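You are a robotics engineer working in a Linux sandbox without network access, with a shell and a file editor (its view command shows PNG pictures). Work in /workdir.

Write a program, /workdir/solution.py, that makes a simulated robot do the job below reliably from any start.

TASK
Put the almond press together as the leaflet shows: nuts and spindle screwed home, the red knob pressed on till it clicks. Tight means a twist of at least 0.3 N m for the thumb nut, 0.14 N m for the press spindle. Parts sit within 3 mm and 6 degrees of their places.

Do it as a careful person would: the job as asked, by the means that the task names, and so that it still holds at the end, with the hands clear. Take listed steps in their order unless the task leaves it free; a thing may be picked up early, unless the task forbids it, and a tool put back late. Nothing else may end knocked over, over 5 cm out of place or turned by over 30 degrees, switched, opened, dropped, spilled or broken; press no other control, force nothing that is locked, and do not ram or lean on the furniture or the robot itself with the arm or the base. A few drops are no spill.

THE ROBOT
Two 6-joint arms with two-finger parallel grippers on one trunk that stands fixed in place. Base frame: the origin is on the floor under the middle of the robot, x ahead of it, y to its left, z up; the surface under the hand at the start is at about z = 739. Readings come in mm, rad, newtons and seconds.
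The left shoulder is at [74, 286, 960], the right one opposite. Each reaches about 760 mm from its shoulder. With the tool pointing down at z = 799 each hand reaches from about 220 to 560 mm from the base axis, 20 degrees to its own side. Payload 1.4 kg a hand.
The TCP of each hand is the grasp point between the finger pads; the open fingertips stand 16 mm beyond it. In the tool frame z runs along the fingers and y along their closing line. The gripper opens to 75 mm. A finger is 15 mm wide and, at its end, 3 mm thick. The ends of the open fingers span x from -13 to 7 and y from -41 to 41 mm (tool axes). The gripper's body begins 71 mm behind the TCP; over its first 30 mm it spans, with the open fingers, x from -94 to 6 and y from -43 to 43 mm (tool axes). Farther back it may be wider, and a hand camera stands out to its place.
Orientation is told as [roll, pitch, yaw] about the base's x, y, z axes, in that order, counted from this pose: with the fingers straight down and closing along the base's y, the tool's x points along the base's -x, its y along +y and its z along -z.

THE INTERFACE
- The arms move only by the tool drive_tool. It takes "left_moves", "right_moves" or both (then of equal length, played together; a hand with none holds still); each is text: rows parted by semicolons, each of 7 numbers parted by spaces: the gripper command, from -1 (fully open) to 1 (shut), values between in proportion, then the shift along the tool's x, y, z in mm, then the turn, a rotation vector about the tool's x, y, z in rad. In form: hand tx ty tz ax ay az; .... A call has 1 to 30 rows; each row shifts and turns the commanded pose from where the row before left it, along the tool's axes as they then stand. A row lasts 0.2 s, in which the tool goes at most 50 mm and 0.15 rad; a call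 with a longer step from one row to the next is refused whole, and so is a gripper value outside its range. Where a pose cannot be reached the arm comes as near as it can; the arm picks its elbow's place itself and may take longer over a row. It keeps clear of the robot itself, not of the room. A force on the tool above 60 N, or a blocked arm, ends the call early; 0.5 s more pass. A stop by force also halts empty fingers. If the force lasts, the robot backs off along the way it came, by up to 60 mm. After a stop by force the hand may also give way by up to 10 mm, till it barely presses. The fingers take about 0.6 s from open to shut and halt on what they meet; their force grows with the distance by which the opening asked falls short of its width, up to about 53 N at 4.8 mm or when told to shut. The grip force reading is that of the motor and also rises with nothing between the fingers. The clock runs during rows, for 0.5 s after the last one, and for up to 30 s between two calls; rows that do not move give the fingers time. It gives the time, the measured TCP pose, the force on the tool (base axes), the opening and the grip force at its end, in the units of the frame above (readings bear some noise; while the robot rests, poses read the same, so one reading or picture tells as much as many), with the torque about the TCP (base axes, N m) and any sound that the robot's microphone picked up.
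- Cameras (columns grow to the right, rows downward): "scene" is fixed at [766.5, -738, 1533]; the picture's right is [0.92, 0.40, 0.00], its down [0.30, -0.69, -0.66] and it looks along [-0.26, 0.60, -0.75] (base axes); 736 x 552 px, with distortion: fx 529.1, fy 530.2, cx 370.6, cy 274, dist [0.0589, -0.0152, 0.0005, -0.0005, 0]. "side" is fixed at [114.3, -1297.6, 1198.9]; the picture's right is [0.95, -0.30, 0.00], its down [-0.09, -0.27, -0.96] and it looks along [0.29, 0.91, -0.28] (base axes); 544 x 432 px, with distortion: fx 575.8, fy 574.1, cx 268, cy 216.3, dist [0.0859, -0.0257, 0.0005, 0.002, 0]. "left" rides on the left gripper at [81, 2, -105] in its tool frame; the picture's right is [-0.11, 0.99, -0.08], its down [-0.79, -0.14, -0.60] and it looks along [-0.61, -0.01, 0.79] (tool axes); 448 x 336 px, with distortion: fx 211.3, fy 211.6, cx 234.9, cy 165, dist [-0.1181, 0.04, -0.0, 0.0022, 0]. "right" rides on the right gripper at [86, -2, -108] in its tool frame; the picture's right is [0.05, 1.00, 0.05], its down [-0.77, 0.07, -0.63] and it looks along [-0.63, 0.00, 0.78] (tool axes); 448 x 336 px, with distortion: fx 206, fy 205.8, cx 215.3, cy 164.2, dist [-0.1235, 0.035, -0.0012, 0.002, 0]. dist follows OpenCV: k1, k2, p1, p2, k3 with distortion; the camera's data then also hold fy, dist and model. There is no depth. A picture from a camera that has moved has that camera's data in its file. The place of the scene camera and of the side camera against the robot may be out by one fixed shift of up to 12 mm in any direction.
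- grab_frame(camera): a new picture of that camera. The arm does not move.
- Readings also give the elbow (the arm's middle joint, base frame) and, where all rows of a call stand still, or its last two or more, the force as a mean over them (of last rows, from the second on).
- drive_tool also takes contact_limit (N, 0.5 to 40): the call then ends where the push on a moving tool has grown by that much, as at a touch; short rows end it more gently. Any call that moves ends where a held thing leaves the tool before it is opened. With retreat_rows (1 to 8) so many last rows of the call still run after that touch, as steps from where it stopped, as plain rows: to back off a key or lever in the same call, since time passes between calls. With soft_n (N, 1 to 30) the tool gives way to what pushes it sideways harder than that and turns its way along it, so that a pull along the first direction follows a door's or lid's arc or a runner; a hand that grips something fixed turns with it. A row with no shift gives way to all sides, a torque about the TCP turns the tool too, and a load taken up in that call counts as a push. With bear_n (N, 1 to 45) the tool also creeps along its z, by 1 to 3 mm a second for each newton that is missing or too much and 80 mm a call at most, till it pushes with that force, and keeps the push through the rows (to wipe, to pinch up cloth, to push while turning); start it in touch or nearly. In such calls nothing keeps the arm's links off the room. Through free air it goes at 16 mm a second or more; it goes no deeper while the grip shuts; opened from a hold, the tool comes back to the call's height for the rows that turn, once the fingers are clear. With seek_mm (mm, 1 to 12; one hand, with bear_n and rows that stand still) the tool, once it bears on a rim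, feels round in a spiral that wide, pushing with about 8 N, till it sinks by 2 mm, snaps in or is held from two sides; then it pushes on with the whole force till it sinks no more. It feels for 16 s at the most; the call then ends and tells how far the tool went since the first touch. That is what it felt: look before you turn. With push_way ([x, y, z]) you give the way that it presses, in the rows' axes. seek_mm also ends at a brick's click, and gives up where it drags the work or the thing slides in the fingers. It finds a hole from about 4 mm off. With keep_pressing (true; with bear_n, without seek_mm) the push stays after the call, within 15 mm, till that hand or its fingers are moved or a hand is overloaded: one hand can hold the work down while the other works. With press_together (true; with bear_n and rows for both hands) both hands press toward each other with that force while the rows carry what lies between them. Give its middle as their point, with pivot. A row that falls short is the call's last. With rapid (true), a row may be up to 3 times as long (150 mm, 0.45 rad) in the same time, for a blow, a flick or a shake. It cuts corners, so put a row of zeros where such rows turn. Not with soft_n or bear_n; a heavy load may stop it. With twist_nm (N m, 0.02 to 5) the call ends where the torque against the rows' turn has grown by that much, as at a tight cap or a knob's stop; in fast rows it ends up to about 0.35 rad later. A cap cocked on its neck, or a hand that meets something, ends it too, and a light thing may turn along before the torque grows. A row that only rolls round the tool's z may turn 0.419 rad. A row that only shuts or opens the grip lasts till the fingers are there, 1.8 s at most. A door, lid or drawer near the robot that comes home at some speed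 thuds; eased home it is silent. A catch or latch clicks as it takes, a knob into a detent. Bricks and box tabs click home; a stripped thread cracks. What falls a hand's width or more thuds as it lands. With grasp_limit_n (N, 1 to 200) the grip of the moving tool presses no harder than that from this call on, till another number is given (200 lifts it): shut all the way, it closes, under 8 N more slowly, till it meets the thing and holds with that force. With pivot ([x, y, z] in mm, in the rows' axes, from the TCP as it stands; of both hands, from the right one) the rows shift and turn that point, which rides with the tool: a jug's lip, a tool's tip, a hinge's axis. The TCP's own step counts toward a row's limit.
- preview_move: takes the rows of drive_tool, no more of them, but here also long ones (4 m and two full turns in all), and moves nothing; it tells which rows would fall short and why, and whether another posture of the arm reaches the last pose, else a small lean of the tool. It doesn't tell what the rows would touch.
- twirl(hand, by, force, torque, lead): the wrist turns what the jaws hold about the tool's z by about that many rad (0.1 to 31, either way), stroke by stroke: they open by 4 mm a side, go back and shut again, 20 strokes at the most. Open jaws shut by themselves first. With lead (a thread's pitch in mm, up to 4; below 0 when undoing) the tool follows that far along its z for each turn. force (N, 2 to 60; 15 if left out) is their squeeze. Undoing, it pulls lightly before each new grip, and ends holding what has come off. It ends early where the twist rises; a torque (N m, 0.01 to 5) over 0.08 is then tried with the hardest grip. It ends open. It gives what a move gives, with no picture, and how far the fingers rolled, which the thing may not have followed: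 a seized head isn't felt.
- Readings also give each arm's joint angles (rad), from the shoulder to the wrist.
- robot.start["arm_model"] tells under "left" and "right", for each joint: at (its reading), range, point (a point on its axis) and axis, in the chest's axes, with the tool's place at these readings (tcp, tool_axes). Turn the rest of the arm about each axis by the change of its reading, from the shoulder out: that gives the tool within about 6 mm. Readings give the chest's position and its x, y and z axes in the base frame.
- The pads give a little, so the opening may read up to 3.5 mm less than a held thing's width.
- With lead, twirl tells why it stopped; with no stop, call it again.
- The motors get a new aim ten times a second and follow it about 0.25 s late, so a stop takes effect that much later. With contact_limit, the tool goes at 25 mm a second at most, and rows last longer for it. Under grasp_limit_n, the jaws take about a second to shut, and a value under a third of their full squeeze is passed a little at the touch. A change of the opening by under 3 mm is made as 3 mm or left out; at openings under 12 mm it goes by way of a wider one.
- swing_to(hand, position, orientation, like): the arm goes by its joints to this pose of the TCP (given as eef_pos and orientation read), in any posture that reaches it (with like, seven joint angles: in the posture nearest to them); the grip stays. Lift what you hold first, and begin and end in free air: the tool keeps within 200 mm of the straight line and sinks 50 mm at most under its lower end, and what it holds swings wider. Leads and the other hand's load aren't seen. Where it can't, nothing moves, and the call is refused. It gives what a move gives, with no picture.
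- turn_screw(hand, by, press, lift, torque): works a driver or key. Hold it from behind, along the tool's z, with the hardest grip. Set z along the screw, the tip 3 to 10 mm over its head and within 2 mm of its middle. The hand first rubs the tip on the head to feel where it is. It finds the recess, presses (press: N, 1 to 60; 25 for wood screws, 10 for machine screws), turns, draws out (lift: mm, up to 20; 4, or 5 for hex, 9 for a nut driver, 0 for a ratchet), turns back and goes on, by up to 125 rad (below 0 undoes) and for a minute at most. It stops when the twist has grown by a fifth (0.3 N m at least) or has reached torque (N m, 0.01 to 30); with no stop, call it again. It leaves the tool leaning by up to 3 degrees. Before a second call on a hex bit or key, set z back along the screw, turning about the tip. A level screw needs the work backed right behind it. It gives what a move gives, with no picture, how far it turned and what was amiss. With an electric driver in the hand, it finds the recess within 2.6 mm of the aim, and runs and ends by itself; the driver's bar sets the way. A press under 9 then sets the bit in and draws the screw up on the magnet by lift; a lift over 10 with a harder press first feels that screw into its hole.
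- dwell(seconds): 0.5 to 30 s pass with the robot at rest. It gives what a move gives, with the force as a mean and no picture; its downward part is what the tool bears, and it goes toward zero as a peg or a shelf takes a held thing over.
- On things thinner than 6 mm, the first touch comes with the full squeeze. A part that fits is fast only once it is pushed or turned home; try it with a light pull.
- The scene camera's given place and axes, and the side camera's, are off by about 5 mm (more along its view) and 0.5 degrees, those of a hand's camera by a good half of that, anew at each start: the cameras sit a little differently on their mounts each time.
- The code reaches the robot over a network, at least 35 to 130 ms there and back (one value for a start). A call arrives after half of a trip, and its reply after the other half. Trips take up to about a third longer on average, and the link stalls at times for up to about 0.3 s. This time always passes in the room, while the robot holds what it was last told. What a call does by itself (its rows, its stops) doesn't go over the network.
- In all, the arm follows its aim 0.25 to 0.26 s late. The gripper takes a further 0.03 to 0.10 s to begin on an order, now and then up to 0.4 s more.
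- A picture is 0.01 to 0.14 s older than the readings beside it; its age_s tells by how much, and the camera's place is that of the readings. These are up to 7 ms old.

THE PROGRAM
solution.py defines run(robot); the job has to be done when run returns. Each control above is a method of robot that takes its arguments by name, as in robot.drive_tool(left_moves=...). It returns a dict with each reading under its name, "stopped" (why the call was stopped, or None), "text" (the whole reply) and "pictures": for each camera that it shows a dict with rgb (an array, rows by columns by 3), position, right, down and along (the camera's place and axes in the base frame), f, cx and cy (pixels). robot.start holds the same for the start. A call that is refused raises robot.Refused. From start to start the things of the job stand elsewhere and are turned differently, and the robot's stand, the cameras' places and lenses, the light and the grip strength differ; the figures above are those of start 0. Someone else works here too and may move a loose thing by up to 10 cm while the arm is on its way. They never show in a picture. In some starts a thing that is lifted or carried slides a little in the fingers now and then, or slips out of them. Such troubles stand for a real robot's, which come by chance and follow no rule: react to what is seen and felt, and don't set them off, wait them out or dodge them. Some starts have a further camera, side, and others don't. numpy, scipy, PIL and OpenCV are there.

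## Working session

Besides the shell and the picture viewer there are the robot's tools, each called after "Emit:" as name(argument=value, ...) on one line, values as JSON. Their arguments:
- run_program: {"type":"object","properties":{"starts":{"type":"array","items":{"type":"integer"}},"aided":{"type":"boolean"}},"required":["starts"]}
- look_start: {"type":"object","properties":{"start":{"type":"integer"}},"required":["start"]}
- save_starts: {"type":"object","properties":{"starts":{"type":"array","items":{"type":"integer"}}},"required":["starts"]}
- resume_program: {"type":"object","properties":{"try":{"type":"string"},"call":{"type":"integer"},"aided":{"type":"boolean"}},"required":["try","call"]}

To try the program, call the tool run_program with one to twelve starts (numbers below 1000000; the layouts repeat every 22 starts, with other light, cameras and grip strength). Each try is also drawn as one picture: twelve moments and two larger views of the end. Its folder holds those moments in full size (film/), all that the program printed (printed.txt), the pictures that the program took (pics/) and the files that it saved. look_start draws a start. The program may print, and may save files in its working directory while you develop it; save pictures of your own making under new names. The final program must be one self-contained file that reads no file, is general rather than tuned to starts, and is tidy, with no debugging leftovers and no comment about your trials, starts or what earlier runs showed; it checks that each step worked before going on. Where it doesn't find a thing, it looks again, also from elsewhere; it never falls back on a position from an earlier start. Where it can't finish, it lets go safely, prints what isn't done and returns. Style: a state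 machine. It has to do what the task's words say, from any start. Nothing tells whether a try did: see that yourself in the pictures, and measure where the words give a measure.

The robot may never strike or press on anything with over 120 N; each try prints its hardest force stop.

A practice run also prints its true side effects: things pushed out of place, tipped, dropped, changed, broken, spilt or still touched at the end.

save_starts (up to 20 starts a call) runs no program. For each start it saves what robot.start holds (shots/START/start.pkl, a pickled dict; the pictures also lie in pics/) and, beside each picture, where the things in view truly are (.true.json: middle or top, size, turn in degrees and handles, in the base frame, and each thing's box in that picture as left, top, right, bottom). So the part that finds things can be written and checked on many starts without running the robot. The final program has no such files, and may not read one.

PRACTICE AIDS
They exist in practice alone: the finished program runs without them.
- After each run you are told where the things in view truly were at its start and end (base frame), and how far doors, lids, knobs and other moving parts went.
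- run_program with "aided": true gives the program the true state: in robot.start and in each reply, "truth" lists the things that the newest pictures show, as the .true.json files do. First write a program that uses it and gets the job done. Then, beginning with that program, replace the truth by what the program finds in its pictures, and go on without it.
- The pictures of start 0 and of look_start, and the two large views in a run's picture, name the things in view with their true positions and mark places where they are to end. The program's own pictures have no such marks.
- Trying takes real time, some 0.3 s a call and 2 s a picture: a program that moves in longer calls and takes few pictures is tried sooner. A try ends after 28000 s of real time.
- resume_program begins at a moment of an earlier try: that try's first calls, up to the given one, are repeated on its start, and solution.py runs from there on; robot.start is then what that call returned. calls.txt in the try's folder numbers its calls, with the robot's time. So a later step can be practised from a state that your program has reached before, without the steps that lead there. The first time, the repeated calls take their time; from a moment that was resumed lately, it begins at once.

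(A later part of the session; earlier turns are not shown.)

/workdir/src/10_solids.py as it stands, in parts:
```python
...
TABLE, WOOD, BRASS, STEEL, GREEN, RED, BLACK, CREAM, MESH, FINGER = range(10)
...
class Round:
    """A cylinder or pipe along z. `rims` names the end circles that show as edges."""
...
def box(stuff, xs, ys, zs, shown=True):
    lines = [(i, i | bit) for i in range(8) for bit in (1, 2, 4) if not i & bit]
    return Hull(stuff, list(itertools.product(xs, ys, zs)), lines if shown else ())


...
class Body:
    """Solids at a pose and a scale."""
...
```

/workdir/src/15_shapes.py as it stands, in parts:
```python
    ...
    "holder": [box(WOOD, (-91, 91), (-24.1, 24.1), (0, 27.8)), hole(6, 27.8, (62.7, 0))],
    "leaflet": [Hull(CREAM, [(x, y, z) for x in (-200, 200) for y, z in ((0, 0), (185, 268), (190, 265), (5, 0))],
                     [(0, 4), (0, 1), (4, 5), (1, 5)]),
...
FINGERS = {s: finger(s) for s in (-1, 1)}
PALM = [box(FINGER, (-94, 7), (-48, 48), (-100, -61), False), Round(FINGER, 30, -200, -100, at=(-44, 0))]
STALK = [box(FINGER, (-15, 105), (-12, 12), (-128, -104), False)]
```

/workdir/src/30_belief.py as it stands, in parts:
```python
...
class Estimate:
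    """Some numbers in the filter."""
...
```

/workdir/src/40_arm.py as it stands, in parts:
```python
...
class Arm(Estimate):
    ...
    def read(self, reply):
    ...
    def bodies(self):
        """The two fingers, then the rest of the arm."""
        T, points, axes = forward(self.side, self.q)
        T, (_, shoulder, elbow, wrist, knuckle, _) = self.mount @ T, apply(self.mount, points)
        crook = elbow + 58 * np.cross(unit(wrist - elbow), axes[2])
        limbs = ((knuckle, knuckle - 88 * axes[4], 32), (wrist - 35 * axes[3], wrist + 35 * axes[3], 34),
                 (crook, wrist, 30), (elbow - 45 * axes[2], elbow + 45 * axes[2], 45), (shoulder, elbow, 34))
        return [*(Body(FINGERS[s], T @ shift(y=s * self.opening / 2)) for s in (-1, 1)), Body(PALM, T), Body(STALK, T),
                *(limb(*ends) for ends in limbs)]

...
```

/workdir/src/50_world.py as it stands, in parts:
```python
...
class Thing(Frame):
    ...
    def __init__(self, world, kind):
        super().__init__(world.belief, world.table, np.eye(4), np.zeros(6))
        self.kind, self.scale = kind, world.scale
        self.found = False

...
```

```bash
cd /workdir && cat src/55_routes.py src/60_finding.py
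```

```text
# ---------------------------------------------------------------- getting about

class Space:
    """What one arm has to keep clear of."""

    def __init__(self, arm, but=(), extra=(), alone=False):
        world = arm.world
        self.arm, self.level = arm, world.level
        self.bodies = [thing.body() for thing in world.known() if thing not in but and thing is not arm.held]
        self.bodies += [STAND, *extra, *([] if alone else world.other(arm).bodies())]

    def gaps(self, middles, radii):
        """For each set of balls, its least distance to anything, up to 40 mm."""
        gaps = np.minimum(middles[..., 2] - self.level, radii + 40)
        for body in self.bodies:
            near = norm(middles - body.middle) < body.extent + gaps
            if near.any():
                gaps[near] = np.minimum(gaps[near], body.distance(middles[near]))
        return (gaps - radii).min(-1)

    def clearance(self, path, opening=None):
        """The same for the arm, with what it holds, at each of some joint angles."""
        arm = self.arm
        gaps = self.gaps(*arm.balls(path, arm.opening if opening is None else opening))
        if arm.held:
            cargo = arm.held.body(arm.held.value).edges(np.array([300.0, 200.0, -100.0]), 14.0)[0]
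            gaps = np.minimum(gaps, self.gaps(apply(arm.tool_at(path), cargo), np.zeros(len(cargo))))
        return gaps


def tucked(bearing_out, roll=0.0):
    """Joint angles with the hand drawn in, high above everything on the table."""
    return np.array([bearing_out, -0.3, 1.78, 1.3, 0.0, roll])


def raised(q, by):
    return np.clip(q + by * np.array([0, -1, 0.35, 0.65, 0, 0]), JOINT_LOW + 0.05, JOINT_HIGH - 0.05)


def paced(side, corners):
    """A path through joint angles, one point for each row, and how far (mm) the hand has come at each."""
    fine = np.vstack([np.linspace(a, b, 12) for a, b in zip(corners, corners[1:])])
    T, points, _ = forward(side, fine)
    turning = norm(np.diff(T[:, :3, :3], axis=0).reshape(-1, 9)) / math.sqrt(2)
    steps = np.max([norm(np.diff(T[:, :3, 3], axis=0)), norm(np.diff(points[:, 3], axis=0)), 250 * turning,
                    250 * abs(np.diff(fine, axis=0)).max(1)], axis=0)
    lengths = np.concatenate([[0], np.cumsum(steps)])
    come = lengths[-1] * eased(3 + int(lengths[-1] / 21))
    return np.column_stack([np.interp(come, lengths, joint) for joint in fine.T]), come


def travel(arm, goal, margin=25.0):
    """Takes the arm to joint angles by the shortest way found that keeps clear."""
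    space, start, rng = Space(arm), arm.q, arm.world.rng
    if abs(goal - start).max() < 0.015:
        return

    def ways_out(q):
        lifts = [[raised(q, by)] for by in (0.12, 0.25, 0.45, 0.7)]
        return [[], *lifts, *(lift + [tucked(q[0], q[5])] for lift in [[], lifts[1]])]

    ways = [[start, *out, *back[::-1], goal] for out in ways_out(start) for back in ways_out(goal)]
    ways.sort(key=lambda way: norm(np.diff(way, axis=0) * [2, 2, 1.5, 1, 1, 0.3]).sum())
    for _ in range(80):
        corners = [raised(q + rng.normal(0, 0.2, 6), rng.uniform(0, 0.7)) for q in (start, goal)]
        ways.append([start, *corners, goal])
    first, last = space.clearance(np.array([start, goal]))
    best, least_lack = None, 12.0
    for way in ways:
        path, come = paced(arm.side, way)
        gaps = space.clearance(path)
        lack = (np.minimum(margin, np.minimum(first + 0.2 * come, last + 0.2 * (come[-1] - come))) - gaps).max()
        if lack < least_lack and gaps.min() > min(first - 1, last - 1, 6):
            best, least_lack = path, lack
            if lack < 2:
                break
    if best is None:
        raise Trouble(f"no clear way for the {arm.side} arm")
    arm.follow(best)


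def tuck(arm):
    travel(arm, tucked(-0.2 * np.sign(SHOULDER[arm.side][1])))
# ---------------------------------------------------------------- finding things

CELL = 5.0
CELLS = np.stack(np.meshgrid(np.arange(80, 950, CELL), np.arange(-950, 850, CELL), indexing="ij"), -1)
CORE = (abs(CELLS - [480, -50]) < [200, 480]).all(-1)

# For each kind, the boldest and largest first: the height and the half sides (or the radius) of the patch that it
# makes when seen from above, and the bearings to try it at.
ALL_ROUND = np.arange(24) * PI / 12
PATCHES = {
    "knob": (10, [27], [0]), "pan": (12, [46], ALL_ROUND), "yoke": (10, [94, 16], ALL_ROUND[:12]),
    "base": (30, [100, 100], ALL_ROUND), "leaflet": (0, [200, 60], np.radians(np.arange(-135, -44, 5))),
    "strainer": (18, [27], [0]), "holder": (20, [92, 28], ALL_ROUND[:12]), "tube": (0, [], [0]),
    "basket": (30, [42], [0]), "ram": (12, [33], [0]), "sieve": (3, [38], [0]), "nut": (10, [14], [0]),
    "cap": (8, [16], [0]), "cup": (20, [28], [0]), "spindle": (10, [40, 13], ALL_ROUND)}
BOLD = ("knob", "pan", "yoke", "base", "strainer", "nut")
SPINDLE_LYING = shift(z=10.7) @ pose(ry(math.radians(81.7))) @ shift(z=-40)
HOLDER_SEATS = [(x, 0, 4.8) for x in (-62.7, 0, 62.7)]


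class View:
    """A picture with the readings that belong to it, for searching the table."""

    def __init__(self, world, camera):
        self.world, self.reply, self.picture = world, world.reply, world.picture(camera)
        self.fix()

    def fix(self):
        """Takes the camera's pose as now believed, and tells the picture's tones from the table's."""
        self.camera, self.robot = self.world.cameras[self.picture.camera].T, self.world.robot_bodies()
        tones = np.log(self.picture.rgb) @ OPPONENT.T
        self.busy = cv2.GaussianBlur(norm(self.picture.slopes(1.0)[..., ::3]), (0, 0), 1.5)
        pixels, shows = self.cells(0)
        core = shows & CORE
        u, v = (pixels[core] if core.sum() > 100 else pixels[shows]).astype(int).T
        plain = self.busy[v, u] <= np.median(self.busy[v, u])
        self.tones = tones - np.median(tones[v[plain], u[plain]], axis=0)

    def screens(self):
        return self.robot + [thing.body() for thing in self.world.known()]

    def cells(self, height):
        """Where the cells of a level plane show in the picture, and which do so apart from all that is known."""
        picture = self.picture
        points = np.dstack([CELLS, np.full(CELLS.shape[:2], self.world.level + height)])
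        pixels = np.ascontiguousarray(picture.project(apply(inv(self.camera), points)), np.float32)
        grid = np.stack(np.meshgrid(*(np.arange(2, n + 3, 5) for n in picture.size)), -1)
        ranges = cast(self.screens(), self.camera[:3, 3], picture.rays(grid) @ self.camera[:3, :3].T, -5.0)[0]
        u, v = (np.clip(pixels, 0, picture.size - 1) // 5).astype(int).transpose(2, 0, 1)
        return pixels, picture.within(pixels, 2) & (ranges > 1e5).reshape(grid.shape[:2])[v, u]

    def oddness(self):
        """For each pixel, how unlike the bare table it is (0 to 1)."""
        return np.minimum(np.maximum(self.busy / 0.25, norm(self.tones * np.float32([1, 3, 2]))), 1)

    def likeness(self, stuff):
        """For each pixel, how much it looks like some stuff (0 to 1)."""
        tone = np.float32(TONES[stuff])
        if norm(tone) < 0.55:
            return self.oddness()
        share = self.tones @ tone / (tone @ tone)
        astray = norm(self.tones - share[..., None] * tone) / (0.25 + 0.5 * norm(self.tones))
        return np.clip(1.3 * share, 0, 1) * np.exp(-astray ** 2)


def overhead(views, height, measure):
    """A measure of the views' pixels, as a mean over the cells of a level plane, and which cells were seen."""
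    total, count = np.zeros((2, *CELLS.shape[:2]), np.float32)
    for view in views:
        pixels, shows = view.cells(height)
        total += shows * cv2.remap(measure(view), pixels, None, cv2.INTER_LINEAR)
        count += shows
    return total / np.maximum(count, 1), count > 0


class Top:
    """The table's top: the rectangle round the largest plain patch in the views."""

    def __init__(self, views):
        oddness, seen = overhead(views, 0, View.oddness)
        patches, _ = ndimage.label(ndimage.binary_opening(seen & (oddness < 0.5), iterations=4))
        plain = patches == 1 + np.bincount(patches[CORE], minlength=2)[1:].argmax()
        if not plain.any():
            raise Trouble("no table top in view")
        self.outline = cv2.convexHull(np.float32(CELLS[plain]))

    def inside(self, point):
        """How far a point lies within the top's edge."""
        return cv2.pointPolygonTest(self.outline, (float(point[0]), float(point[1])), True)


def likely_poses(world, views, kind):
    """Poses on the table at which a patch of this kind's colour and size stands out most."""
    height, halves, yaws = PATCHES[kind]
    like, seen = overhead(views, height, lambda view: view.likeness(SHAPES[kind][0].stuff))
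    n = round(norm(halves) / CELL) + 6
    around = CELL * np.stack(np.mgrid[-n:n + 1, -n:n + 1], -1)
    resting = {"spindle": SPINDLE_LYING, "leaflet": shift(y=-60)}.get(kind, np.eye(4))
    corners = np.int32((world.top.outline[:, 0] - CELLS[0, 0])[:, ::-1] / CELL)
    on_top = cv2.dilate(cv2.fillConvexPoly(np.zeros_like(like), corners, 1), np.ones((9, 9)))
    for yaw in yaws:
        beyond = norm(around) - halves if len(halves) == 1 else (abs(around @ rz(yaw)[:2, :2]) - halves).max(-1)
        inner, outer = np.float32(beyond <= 1), np.float32((beyond > 1) & (beyond < 27))
        like_in, like_out, seen_in, seen_out = (cv2.filter2D(np.float32(cells), -1, kernel / kernel.sum())
                                                for cells in (like, seen) for kernel in (inner, outer))
        merit = on_top * (like_in / (seen_in + 0.2) - (like_out + 0.02) / (seen_out + 0.05))
        for _ in range(6 if len(yaws) == 1 else 2 if kind == "spindle" else 1):
            spot = CELLS[np.unravel_index(merit.argmax(), merit.shape)]
            yield merit.max(), pose(rz(yaw), [*spot, world.level]) @ resting
            merit[norm(CELLS - spot) < 35] = 0


class Guess:
    """A pose at which a thing might be, and how well the views bear it out."""

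    def __init__(self, thing, T, views):
        self.thing, self.T, self.views, self.merit = thing, T, views, 0.0

    def outlines(self):
        body = self.thing.body(self.T)
        near = [view for view in self.views if view.picture.within(
            view.picture.project(apply(inv(view.camera), body.middle)), -0.5 * body.extent)]
        outlines = {view: Outline(view.picture, view.camera, body, view.known) for view in near}
        return {view: outline for view, outline in outlines.items() if outline.border.sum() >= 6}

    def best_views(self, count):
        outlines = self.outlines()
        return sorted(outlines, key=lambda view: -outlines[view].border.sum() * outlines[view].shown ** 2)[:count]

    def improve(self, sigmas, rng):
        outlines = list(self.outlines().values())
        self.merit = 0.0
        if outlines:
            modes = np.diag(sigmas)[:, sigmas > 0.051]
            motions = [outline.motion(self.T[:3, 3]) @ modes for outline in outlines]
            drawn = best_draw(outlines, motions, rng)
            self.T = nudge(self.T, modes @ drawn)
            weights = np.array([outline.shown ** 2 for outline in outlines])
            merits = [outline.merit(motion @ drawn) for outline, motion in zip(outlines, motions)]
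            self.merit = weights @ merits / (weights.sum() + 0.1)
        return self


def find(world, thing, views, least):
    """Looks for a thing all over the table, and notes where it is if a guess has at `least` this merit."""
    if thing.kind == "tube":
        holder = world.the("holder")
        likely = [(1.0, holder.point(*seat)) for seat in HOLDER_SEATS if holder.found]
    else:
        likely = list(likely_poses(world, views, thing.kind))
    likely = [(merit, T) for merit, T in likely if merit > 0.03 and not overlaps(world, thing, T)]
    likely = [T for merit, T in likely if merit > 0.3 * max(merit for merit, _ in likely)]
    for view in views:
        view.known = view.screens()
    turn = 0.06 * (len(PATCHES[thing.kind][2]) > 1)
    guesses, chosen = [], {}
    for T in likely:
        cell = tuple(thing.body(T).middle[:2] // 60)
        if cell not in chosen:
            chosen[cell] = Guess(thing, T, views).best_views(6)
        sigmas = flat(2 if thing.kind == "tube" else min(4 + 0.1 * thing.body().extent, 18), 1.5 * turn)
        guesses.append((Guess(thing, T, chosen[cell][:2]).improve(sigmas, world.rng), chosen[cell]))
    guesses = [Guess(thing, guess.T, shown).improve(flat(2, turn / 2), world.rng)
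               for guess, shown in sorted(guesses, key=lambda pair: -pair[0].merit)[:5]]
    best = max(guesses, key=lambda guess: guess.merit, default=None)
    thing.guesses = guesses
    if best and best.merit >= least:
        thing.put(world.table, best.T, flat(8, turn))
        thing.found = True
    return thing.found


def overlaps(world, thing, T):
    middle = thing.body(T).middle
    return any(body.distance(middle[None])[0] < 3 or norm(body.middle - middle) < 25
               for body in (other.body() for other in world.known()))


def calibrate(world, views):
    """Fits the known things to the views, which tells how the cameras and the arms truly stand."""
    now = world.reply
    for view in views:
        world.read(view.reply)
        arm = world.arms.get(view.picture.camera)
        if arm:
            world.fit(view.picture, [Finger(arm, s) for s in (-1, 1)])
        before = world.belief.save()
        view.qualities = qualities = world.anchor(view.picture)
        weights = [3 if thing.kind == "base" else 1 for thing in qualities]
        if np.dot(weights, [quality - 0.5 for quality in qualities.values()]) < 0.6:
            world.belief.restore(before)
    for view in views:
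        world.read(view.reply)
        view.fix()
    world.read(now)


def make_out(world, views):
    """Finds the bold things in the fixed camera's views, sets the other views by them, and finds the rest."""
    def richness(view):
        shown = sum(Outline(view.picture, view.camera, thing.body(), view.robot).shown for thing in world.known())
        return shown + 100 * (view.picture.camera == "scene")

    for cameras, kinds, least in (("scene", BOLD, 0.42), ("scene left right", PATCHES, 0.38),
                                  ("scene left right", PATCHES, 0.25)):
        missing = [thing for kind in kinds for thing in world.all(kind) if not thing.found]
        if missing:
            used = [view for view in views if view.picture.camera in cameras]
            world.top = Top(used)
            for thing in missing:
                find(world, thing, used, least)
            calibrate(world, sorted(views, key=richness, reverse=True))
```

```bash
cd /workdir && cat dev/harness.py dev/lib.py dev/aids.py dev/t_find.py dev/x_survey.py dev/build.py dev/mont.py; cat dev/t_leaf.py; ls runs shots v
```

```text
"""Development wrapper: logs calls, counts them, prints unusual reply lines."""
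import pickle,time,re
USUAL=re.compile(r'^(t:|left_|right_|chest |left joints allow|right joints allow)')
class Logged:
    def __init__(s,robot,n=0):
        s.r=robot; s.start=robot.start; s.Refused=robot.Refused; s.n=n; s.log=[('start',{},robot.start)]; s.truth=robot.start.get('truth'); s.keep=False; s.last=robot.start
    def __getstate__(s): return {'n':s.n}
    def __setstate__(s,d): s.__dict__.update(d)
    def __getattr__(s,name):
        if name.startswith('__') or name=='r': raise AttributeError(name)
        f=getattr(s.r,name)
        def g(**kw):
            s.n+=1
            try: r=f(**kw)
            except s.Refused as e: print('  REFUSED',s.n,name,e,flush=True); raise
            if name!='grab_frame':
                s.last=r
                odd=[l for l in r['text'].splitlines() if l.strip() and not USUAL.match(l)]
                if odd: print('  [%d %s]'%(s.n,name),' | '.join(odd)[:400],flush=True)
            if r.get('truth'): s.truth=r['truth']
            s.log.append((name,kw,r if s.keep else {k:v for k,v in r.items() if k!='pictures'}))
            return r
        return g
    def dump(s): pickle.dump(s.log,open('log.pkl','wb'))
import os; os.environ['OPENBLAS_NUM_THREADS']='1'
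import sys,time,pickle,glob; sys.path.insert(0,'/workdir/dev')
import geo; from mont import mont
for f in sorted(glob.glob('/workdir/src/*.py')): exec(compile(open(f).read(),f,'exec'))
exec(open('/workdir/dev/aids.py').read())
np.set_printoptions(precision=2,suppress=True,linewidth=200)
KIND={'press base':'base','catch cup':'cup','cup strainer':'strainer','drip pan':'pan','sieve plate':'sieve','pulp basket':'basket','press ram':'ram','thrust cap':'cap','press yoke':'yoke','spacer tube':'tube','press spindle':'spindle','press knob':'knob','thumb nut':'nut','spindle holder':'holder'}
HEIGHT=dict(base=200,cup=36.7,strainer=24.9,pan=23,sieve=20.2,basket=57.6,ram=65.3,cap=13.4,yoke=20.2,tube=100.7,spindle=79.7,knob=15.3,nut=16.3,holder=28.8,leaflet=272)
def centre(t,T=None): return apply(t.T if T is None else T,t.scale.value*[0,-19.7 if t.kind=='pan' else 0,HEIGHT[t.kind]/2])
def terr(t,truth,T=None):
    c=[centre(t,T)-x['centre'] for x in truth if KIND.get(x['name'])==t.kind]
    return min(c,key=norm) if c else np.full(3,np.nan)
def overlay(w,pic,z=2,things=None):
    im=cv2.resize(np.clip(pic.rgb-12,0,255).astype('uint8'),None,fx=z,fy=z,interpolation=cv2.INTER_CUBIC)
    for s in w.sightings(pic,(things or w.known())+[Finger(a,s) for a in w.arms.values() for s in(-1,1)]):
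        o=s.outline; off,cl=o.match(2)
        for u,f,c in zip(o.pixels,off,cl): cv2.circle(im,tuple(np.rint(((u+.5)*z-.5)*16).astype(int)),10,(0,255,255) if abs(f)<1.2 and c>.25 else (255,0,255),-1,cv2.LINE_AA,4)
    return im
exec(open('/workdir/dev/lib.py').read())
class Fake:
    Refused=ValueError
    def grab_frame(s,camera): return s.next
def load(run):
    L=pickle.load(open(f'/workdir/runs/{run}/log.pkl','rb')); R=Fake(); R.start=L[0][2]; w=World(R); V=[]
    for n,k,r in L[1:]:
        if n=='grab_frame':
            if 'pictures' not in r: break
            R.next=r; V.append(View(w,k['camera']))
        else: w.read(r)
    return w,V,geo.truth(int(run.split('start')[1])%22)
_find=find
def find(w,t,views,least):
    t0=time.time(); r=_find(w,t,views,least); G=sorted(t.guesses,key=lambda g:-g.merit)
    e=[norm(terr(t,TH,g.T)[:2]) for g in G]; rival=[g.merit for g in G[1:] if norm(gap(g.T,G[0].T)*[1,1,1,50,50,50])>20]
    print(f"{t.kind}{'' if r else '?'} {G[0].merit:.2f}/{max(rival+[0]):.2f}"+(f' WRONG{e[0]:.0f}' if e[0]>25 else '') if G else t.kind+' none',end='; '); return r
if __name__=='__main__':
  ims=[]
  for run in sys.argv[1:]:
    t0=time.time(); w,V,TH=load(run); print(run,end=' '); make_out(w,V)
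    b=[t for t in TH if t['name']=='press base'][0]
    E=np.array([terr(t,TH) for t in w.known()]); 
    print(f'\n  {time.time()-t0:.0f}s scale {w.size:.3f} {sum(b["size"])/584:.3f} z {w.level-b["foot_top_z"][0]:.1f} err',np.nanmean(E,0),np.nanstd(E,0),'Q',np.array([np.mean(list(v.qualities.values()) or [0]) for v in V]),'missing',[t.kind for t in w.things if not t.found])
    for v in [V[0],V[-8],V[-4]]: w.read(v.reply); ims.append(cv2.resize(overlay(w,v.picture),(640,480),interpolation=cv2.INTER_AREA))
  mont(ims,3,'/workdir/v/a.png')
import sys; sys.path.insert(0,'/workdir/dev')
from harness import Logged
VIEWS = [((290, 290, 1015), 0.0, 0.05), ((300, 270, 1020), 1.2, 0.1), ((400, 290, 1050), 0.45, 0.4), ((390, 190, 1050), -0.35, 0.45), ((270, 150, 1015), -1.1, 0.05)]
def run(robot):
    R=Logged(robot); R.keep=True; w=World(R)
    for a in w.arms.values(): a.take_over()
    try:
        for a in w.arms.values(): tuck(a); print(((a.q-tucked(a.q[0]))*1e3).round(),a.T[:3,3])
        for c in w.fixed: w.picture(c)
        for a in w.arms.values():
            s=np.sign(SHOULDER[a.side][1])
            for p,to,ti in VIEWS:
                T=pose(hand_axes(s*to,ti),np.array(p)*[1,s,1]); q=a.solve(T)
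                if np.isnan(q).any(): print('no',p,inverse(a.side,T)); continue
                travel(a,q); print(((a.q-q)*1e3).round(),gap(a.T,T)[:3].round(1)); w.picture(a.side)
            if a.side=='right':
                travel(a,tucked(1.15)); w.picture('scene')
            tuck(a)
    finally: R.dump()
import glob,sys
def source(upto='99'):
    return '\n\n'.join(open(f).read().rstrip('\n')+'\n' for f in sorted(glob.glob('/workdir/src/*.py')) if f.split('/')[-1][:2]<=upto)
if __name__=='__main__':
    s=source()
    for f in sys.argv[1:]: s+='\n\n'+open(f).read()
    open('/workdir/solution.py','w').write(s); compile(s,'solution.py','exec'); print(len(s.splitlines()),'lines')
import cv2,numpy as np
def mont(ims,cols,path,scale=1,labels=None):
    ims=[cv2.resize(np.ascontiguousarray(i),None,fx=scale,fy=scale,interpolation=cv2.INTER_CUBIC if scale>1 else cv2.INTER_AREA) for i in ims]
    H=max(i.shape[0] for i in ims);W=max(i.shape[1] for i in ims); rows=-(-len(ims)//cols)
    o=np.zeros((rows*H,cols*W,3),np.uint8)
    for k,i in enumerate(ims):
        if labels: cv2.putText(i,str(labels[k]),(3,14),0,.45,(255,255,0),1)
        o[k//cols*H:k//cols*H+i.shape[0],k%cols*W:k%cols*W+i.shape[1]]=i
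    cv2.imwrite(path,o[...,::-1])
__name__='x'; exec(open('/workdir/dev/t_find.py').read())
find=_find
for k in ('leaflet','sieve','cup','spindle','basket','tube'): PATCHES.pop(k)
ims=[];O=[]
for run in sys.argv[1:]:
    w,V,TH=load(run); make_out(w,V); V=[v for v in V if v.picture.camera!='side']
    O.append([(v.picture,v.camera,v.robot+[t.body() for t in w.known()],w.level) for v in V])
    a,seen=overhead(V,0,lambda v:np.minimum(v.busy/.25,1)); b,_=overhead(V,0,lambda v:np.minimum(norm(v.tones*np.float32([.5,1.5,1]))/.5,1))
    ims.append(np.uint8(255*np.dstack([a,b,~seen]))[::-1,::-1])
    if run=='007_start49':
        v=V[0]; d=v.picture.rays(np.array([(407,257),(388,160),(465,50),(503,172),(494,258)])*736/640)@v.camera[:3,:3].T; o=v.camera[:3,3]
        P=o+d*((w.level-o[2])/d[:,2:]); ex=unit(P[0]-P[1]); ey=np.cross(UP,ex); print(P,norm(P[0]-P[1]),np.degrees(bearing(ex)),(P[4]-P[0])@ey)
        for i,j in((2,1),(3,0)): Q=o+d[i]*((P[j]-o)@ex/(d[i]@ex))-P[j]; print(Q@ey,Q[2])
mont(ims,2,'/workdir/v/a.png',2)
for o in O:
    for x in o: x[0].slope_cache={}
runs:
002_start18
003_start0
004_start11
005_start13
005_start18
005_start26
005_start9
006_start0
006_start1
006_start2
006_start3
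007_start44
007_start45
007_start46
007_start47
007_start48
007_start49

shots:
0
1
10
11
12
13
14
15
16
17
18
19
2
3
4
5
6
7
8
9

v:
a.png
b.png
sc0.png
sc1.png
sc2.png
sc3.png
sc4.png
```

View /workdir/start0/pics/000_scene.png

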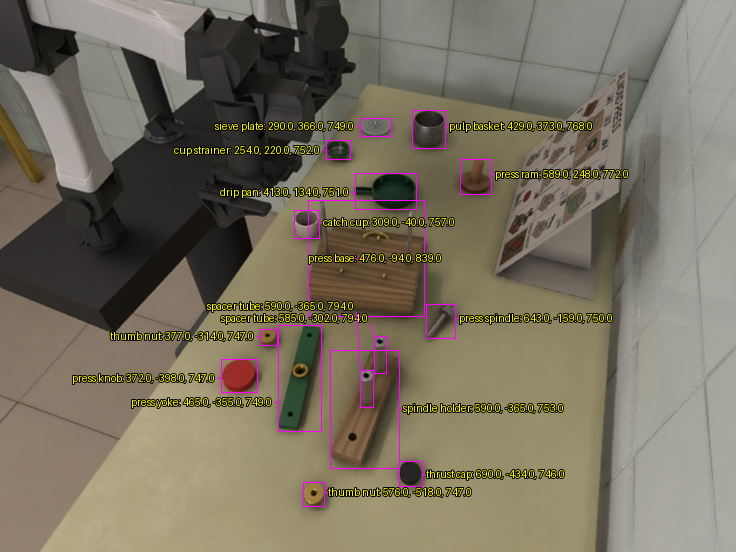

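```bash
cd /workdir && python3 - <<'E'
import re
def sub(f,a,b,n=1):
    s=open(f).read(); assert a in s,(f,a); open(f,'w').write(s.replace(a,b,n))
sub('src/15_shapes.py','for x in (-200, 200) for y, z in ((0, 0), (185, 268), (190, 265), (5, 0))]','for x in (-202, 202) for y, z in ((0, 0), (160, 272), (165, 269), (5, 0))]')
sub('src/15_shapes.py','STALK = [box(FINGER, (-15, 105), (-12, 12), (-128, -104), False)]\n','')
sub('src/15_shapes.py','Round(FINGER, 30, -200, -100, at=(-44, 0))]','Round(FINGER, 30, -200, -100, at=(-44, 0)),\n        box(FINGER, (-15, 65), (-8, 8), (-124, -108), False)]\nHAND_CAMERA = [box(FINGER, (-13, 13), (-13, 13), (-26, -2), False)]')
sub('src/40_arm.py','Body(PALM, T), Body(STALK, T),\n                *(limb','Body(PALM, T),\n                Body(HAND_CAMERA, T @ self.camera.value), *(limb')
sub('src/50_world.py','''        self.kind, self.scale = kind, world.scale
''','''        self.kind = kind
        self.scale = Estimate(world.belief, np.ones(1), [0.03]) if kind == "leaflet" else world.scale
''')
sub('src/60_finding.py','the rectangle round the largest','the convex outline of the largest')
E
cat > dev/ed.py <<'E'
def sub(f,a,b,n=1):
    f='/workdir/'+f; s=open(f).read(); assert a in s,(f,a); assert n!=1 or s.count(a)==1,('many',f,a); open(f,'w').write(s.replace(a,b))
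E
sed -i 's/VIEWS = .*/VIEWS = [((290, 280, 1015), 0.0, 0.05), ((300, 245, 1020), 1.2, 0.1), ((400, 270, 1050), 0.45, 0.4), ((390, 190, 1050), -0.35, 0.45), ((270, 150, 1015), -1.1, 0.05)]/' dev/x_survey.py && python3 dev/build.py dev/x_survey.py && python3 dev/t_find.py 007_start45 007_start48 2>&1 | tail
```

```text
1372 lines
007_start45 knob 0.76/0.00; pan 0.54/0.44; yoke? 0.37/0.00; base? 0.33/0.01; strainer 0.50/0.00; nut 0.53/0.49; nut 0.48/0.00; yoke 0.41/0.00; base 0.40/0.00; leaflet? 0.21/0.17; holder 0.46/0.42 WRONG467; tube? 0.00/0.00 WRONG478; tube? 0.00/0.00 WRONG478; basket? 0.30/0.22 WRONG334; ram 0.54/0.05; sieve 0.51/0.25; cap 0.63/0.24; cup 0.50/0.17; spindle? 0.27/0.26 WRONG344; leaflet 0.27/0.23; tube? 0.01/0.00 WRONG466; tube? 0.01/0.00 WRONG466; basket? 0.19/0.10 WRONG533; spindle 0.32/0.31 WRONG341; 
  40s scale 1.010 1.010 z -1.1 err [  6.21 -59.3   -1.27] [ 41.42 142.9    0.27] Q [0.84 0.79 0.94 0.87 0.89 0.9  0.96 0.76 0.73 0.79 0.93 0.8  0.87] missing ['basket', 'tube', 'tube']
007_start48 knob 0.78/0.00; pan 0.67/0.51; yoke 0.53/0.12; base? 0.41/0.05; strainer 0.47/0.00; nut 0.54/0.40; nut? 0.38/0.00; base 0.43/0.04; leaflet? 0.18/0.16; holder 0.47/0.01; tube 0.42/0.41; tube 0.40/0.00; basket? 0.07/0.06 WRONG668; ram? -0.01/0.00 WRONG611; sieve? 0.15/0.12 WRONG406; nut 0.46/0.00; cap 0.71/0.12; cup? 0.17/0.14 WRONG176; spindle? 0.27/0.15; leaflet 0.39/0.23; basket 0.56/0.21; ram 0.59/0.00; sieve 0.53/0.44; cup 0.36/0.07; spindle? 0.22/0.22; 
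  35s scale 0.990 0.990 z -0.7 err [-1.12  0.24 -1.03] [0.67 1.33 0.31] Q [0.89 0.77 0.87 0.83 0.82 0.81 0.87 0.45 0.76 0.93 0.86 0.68 0.9 ] missing ['spindle']
```

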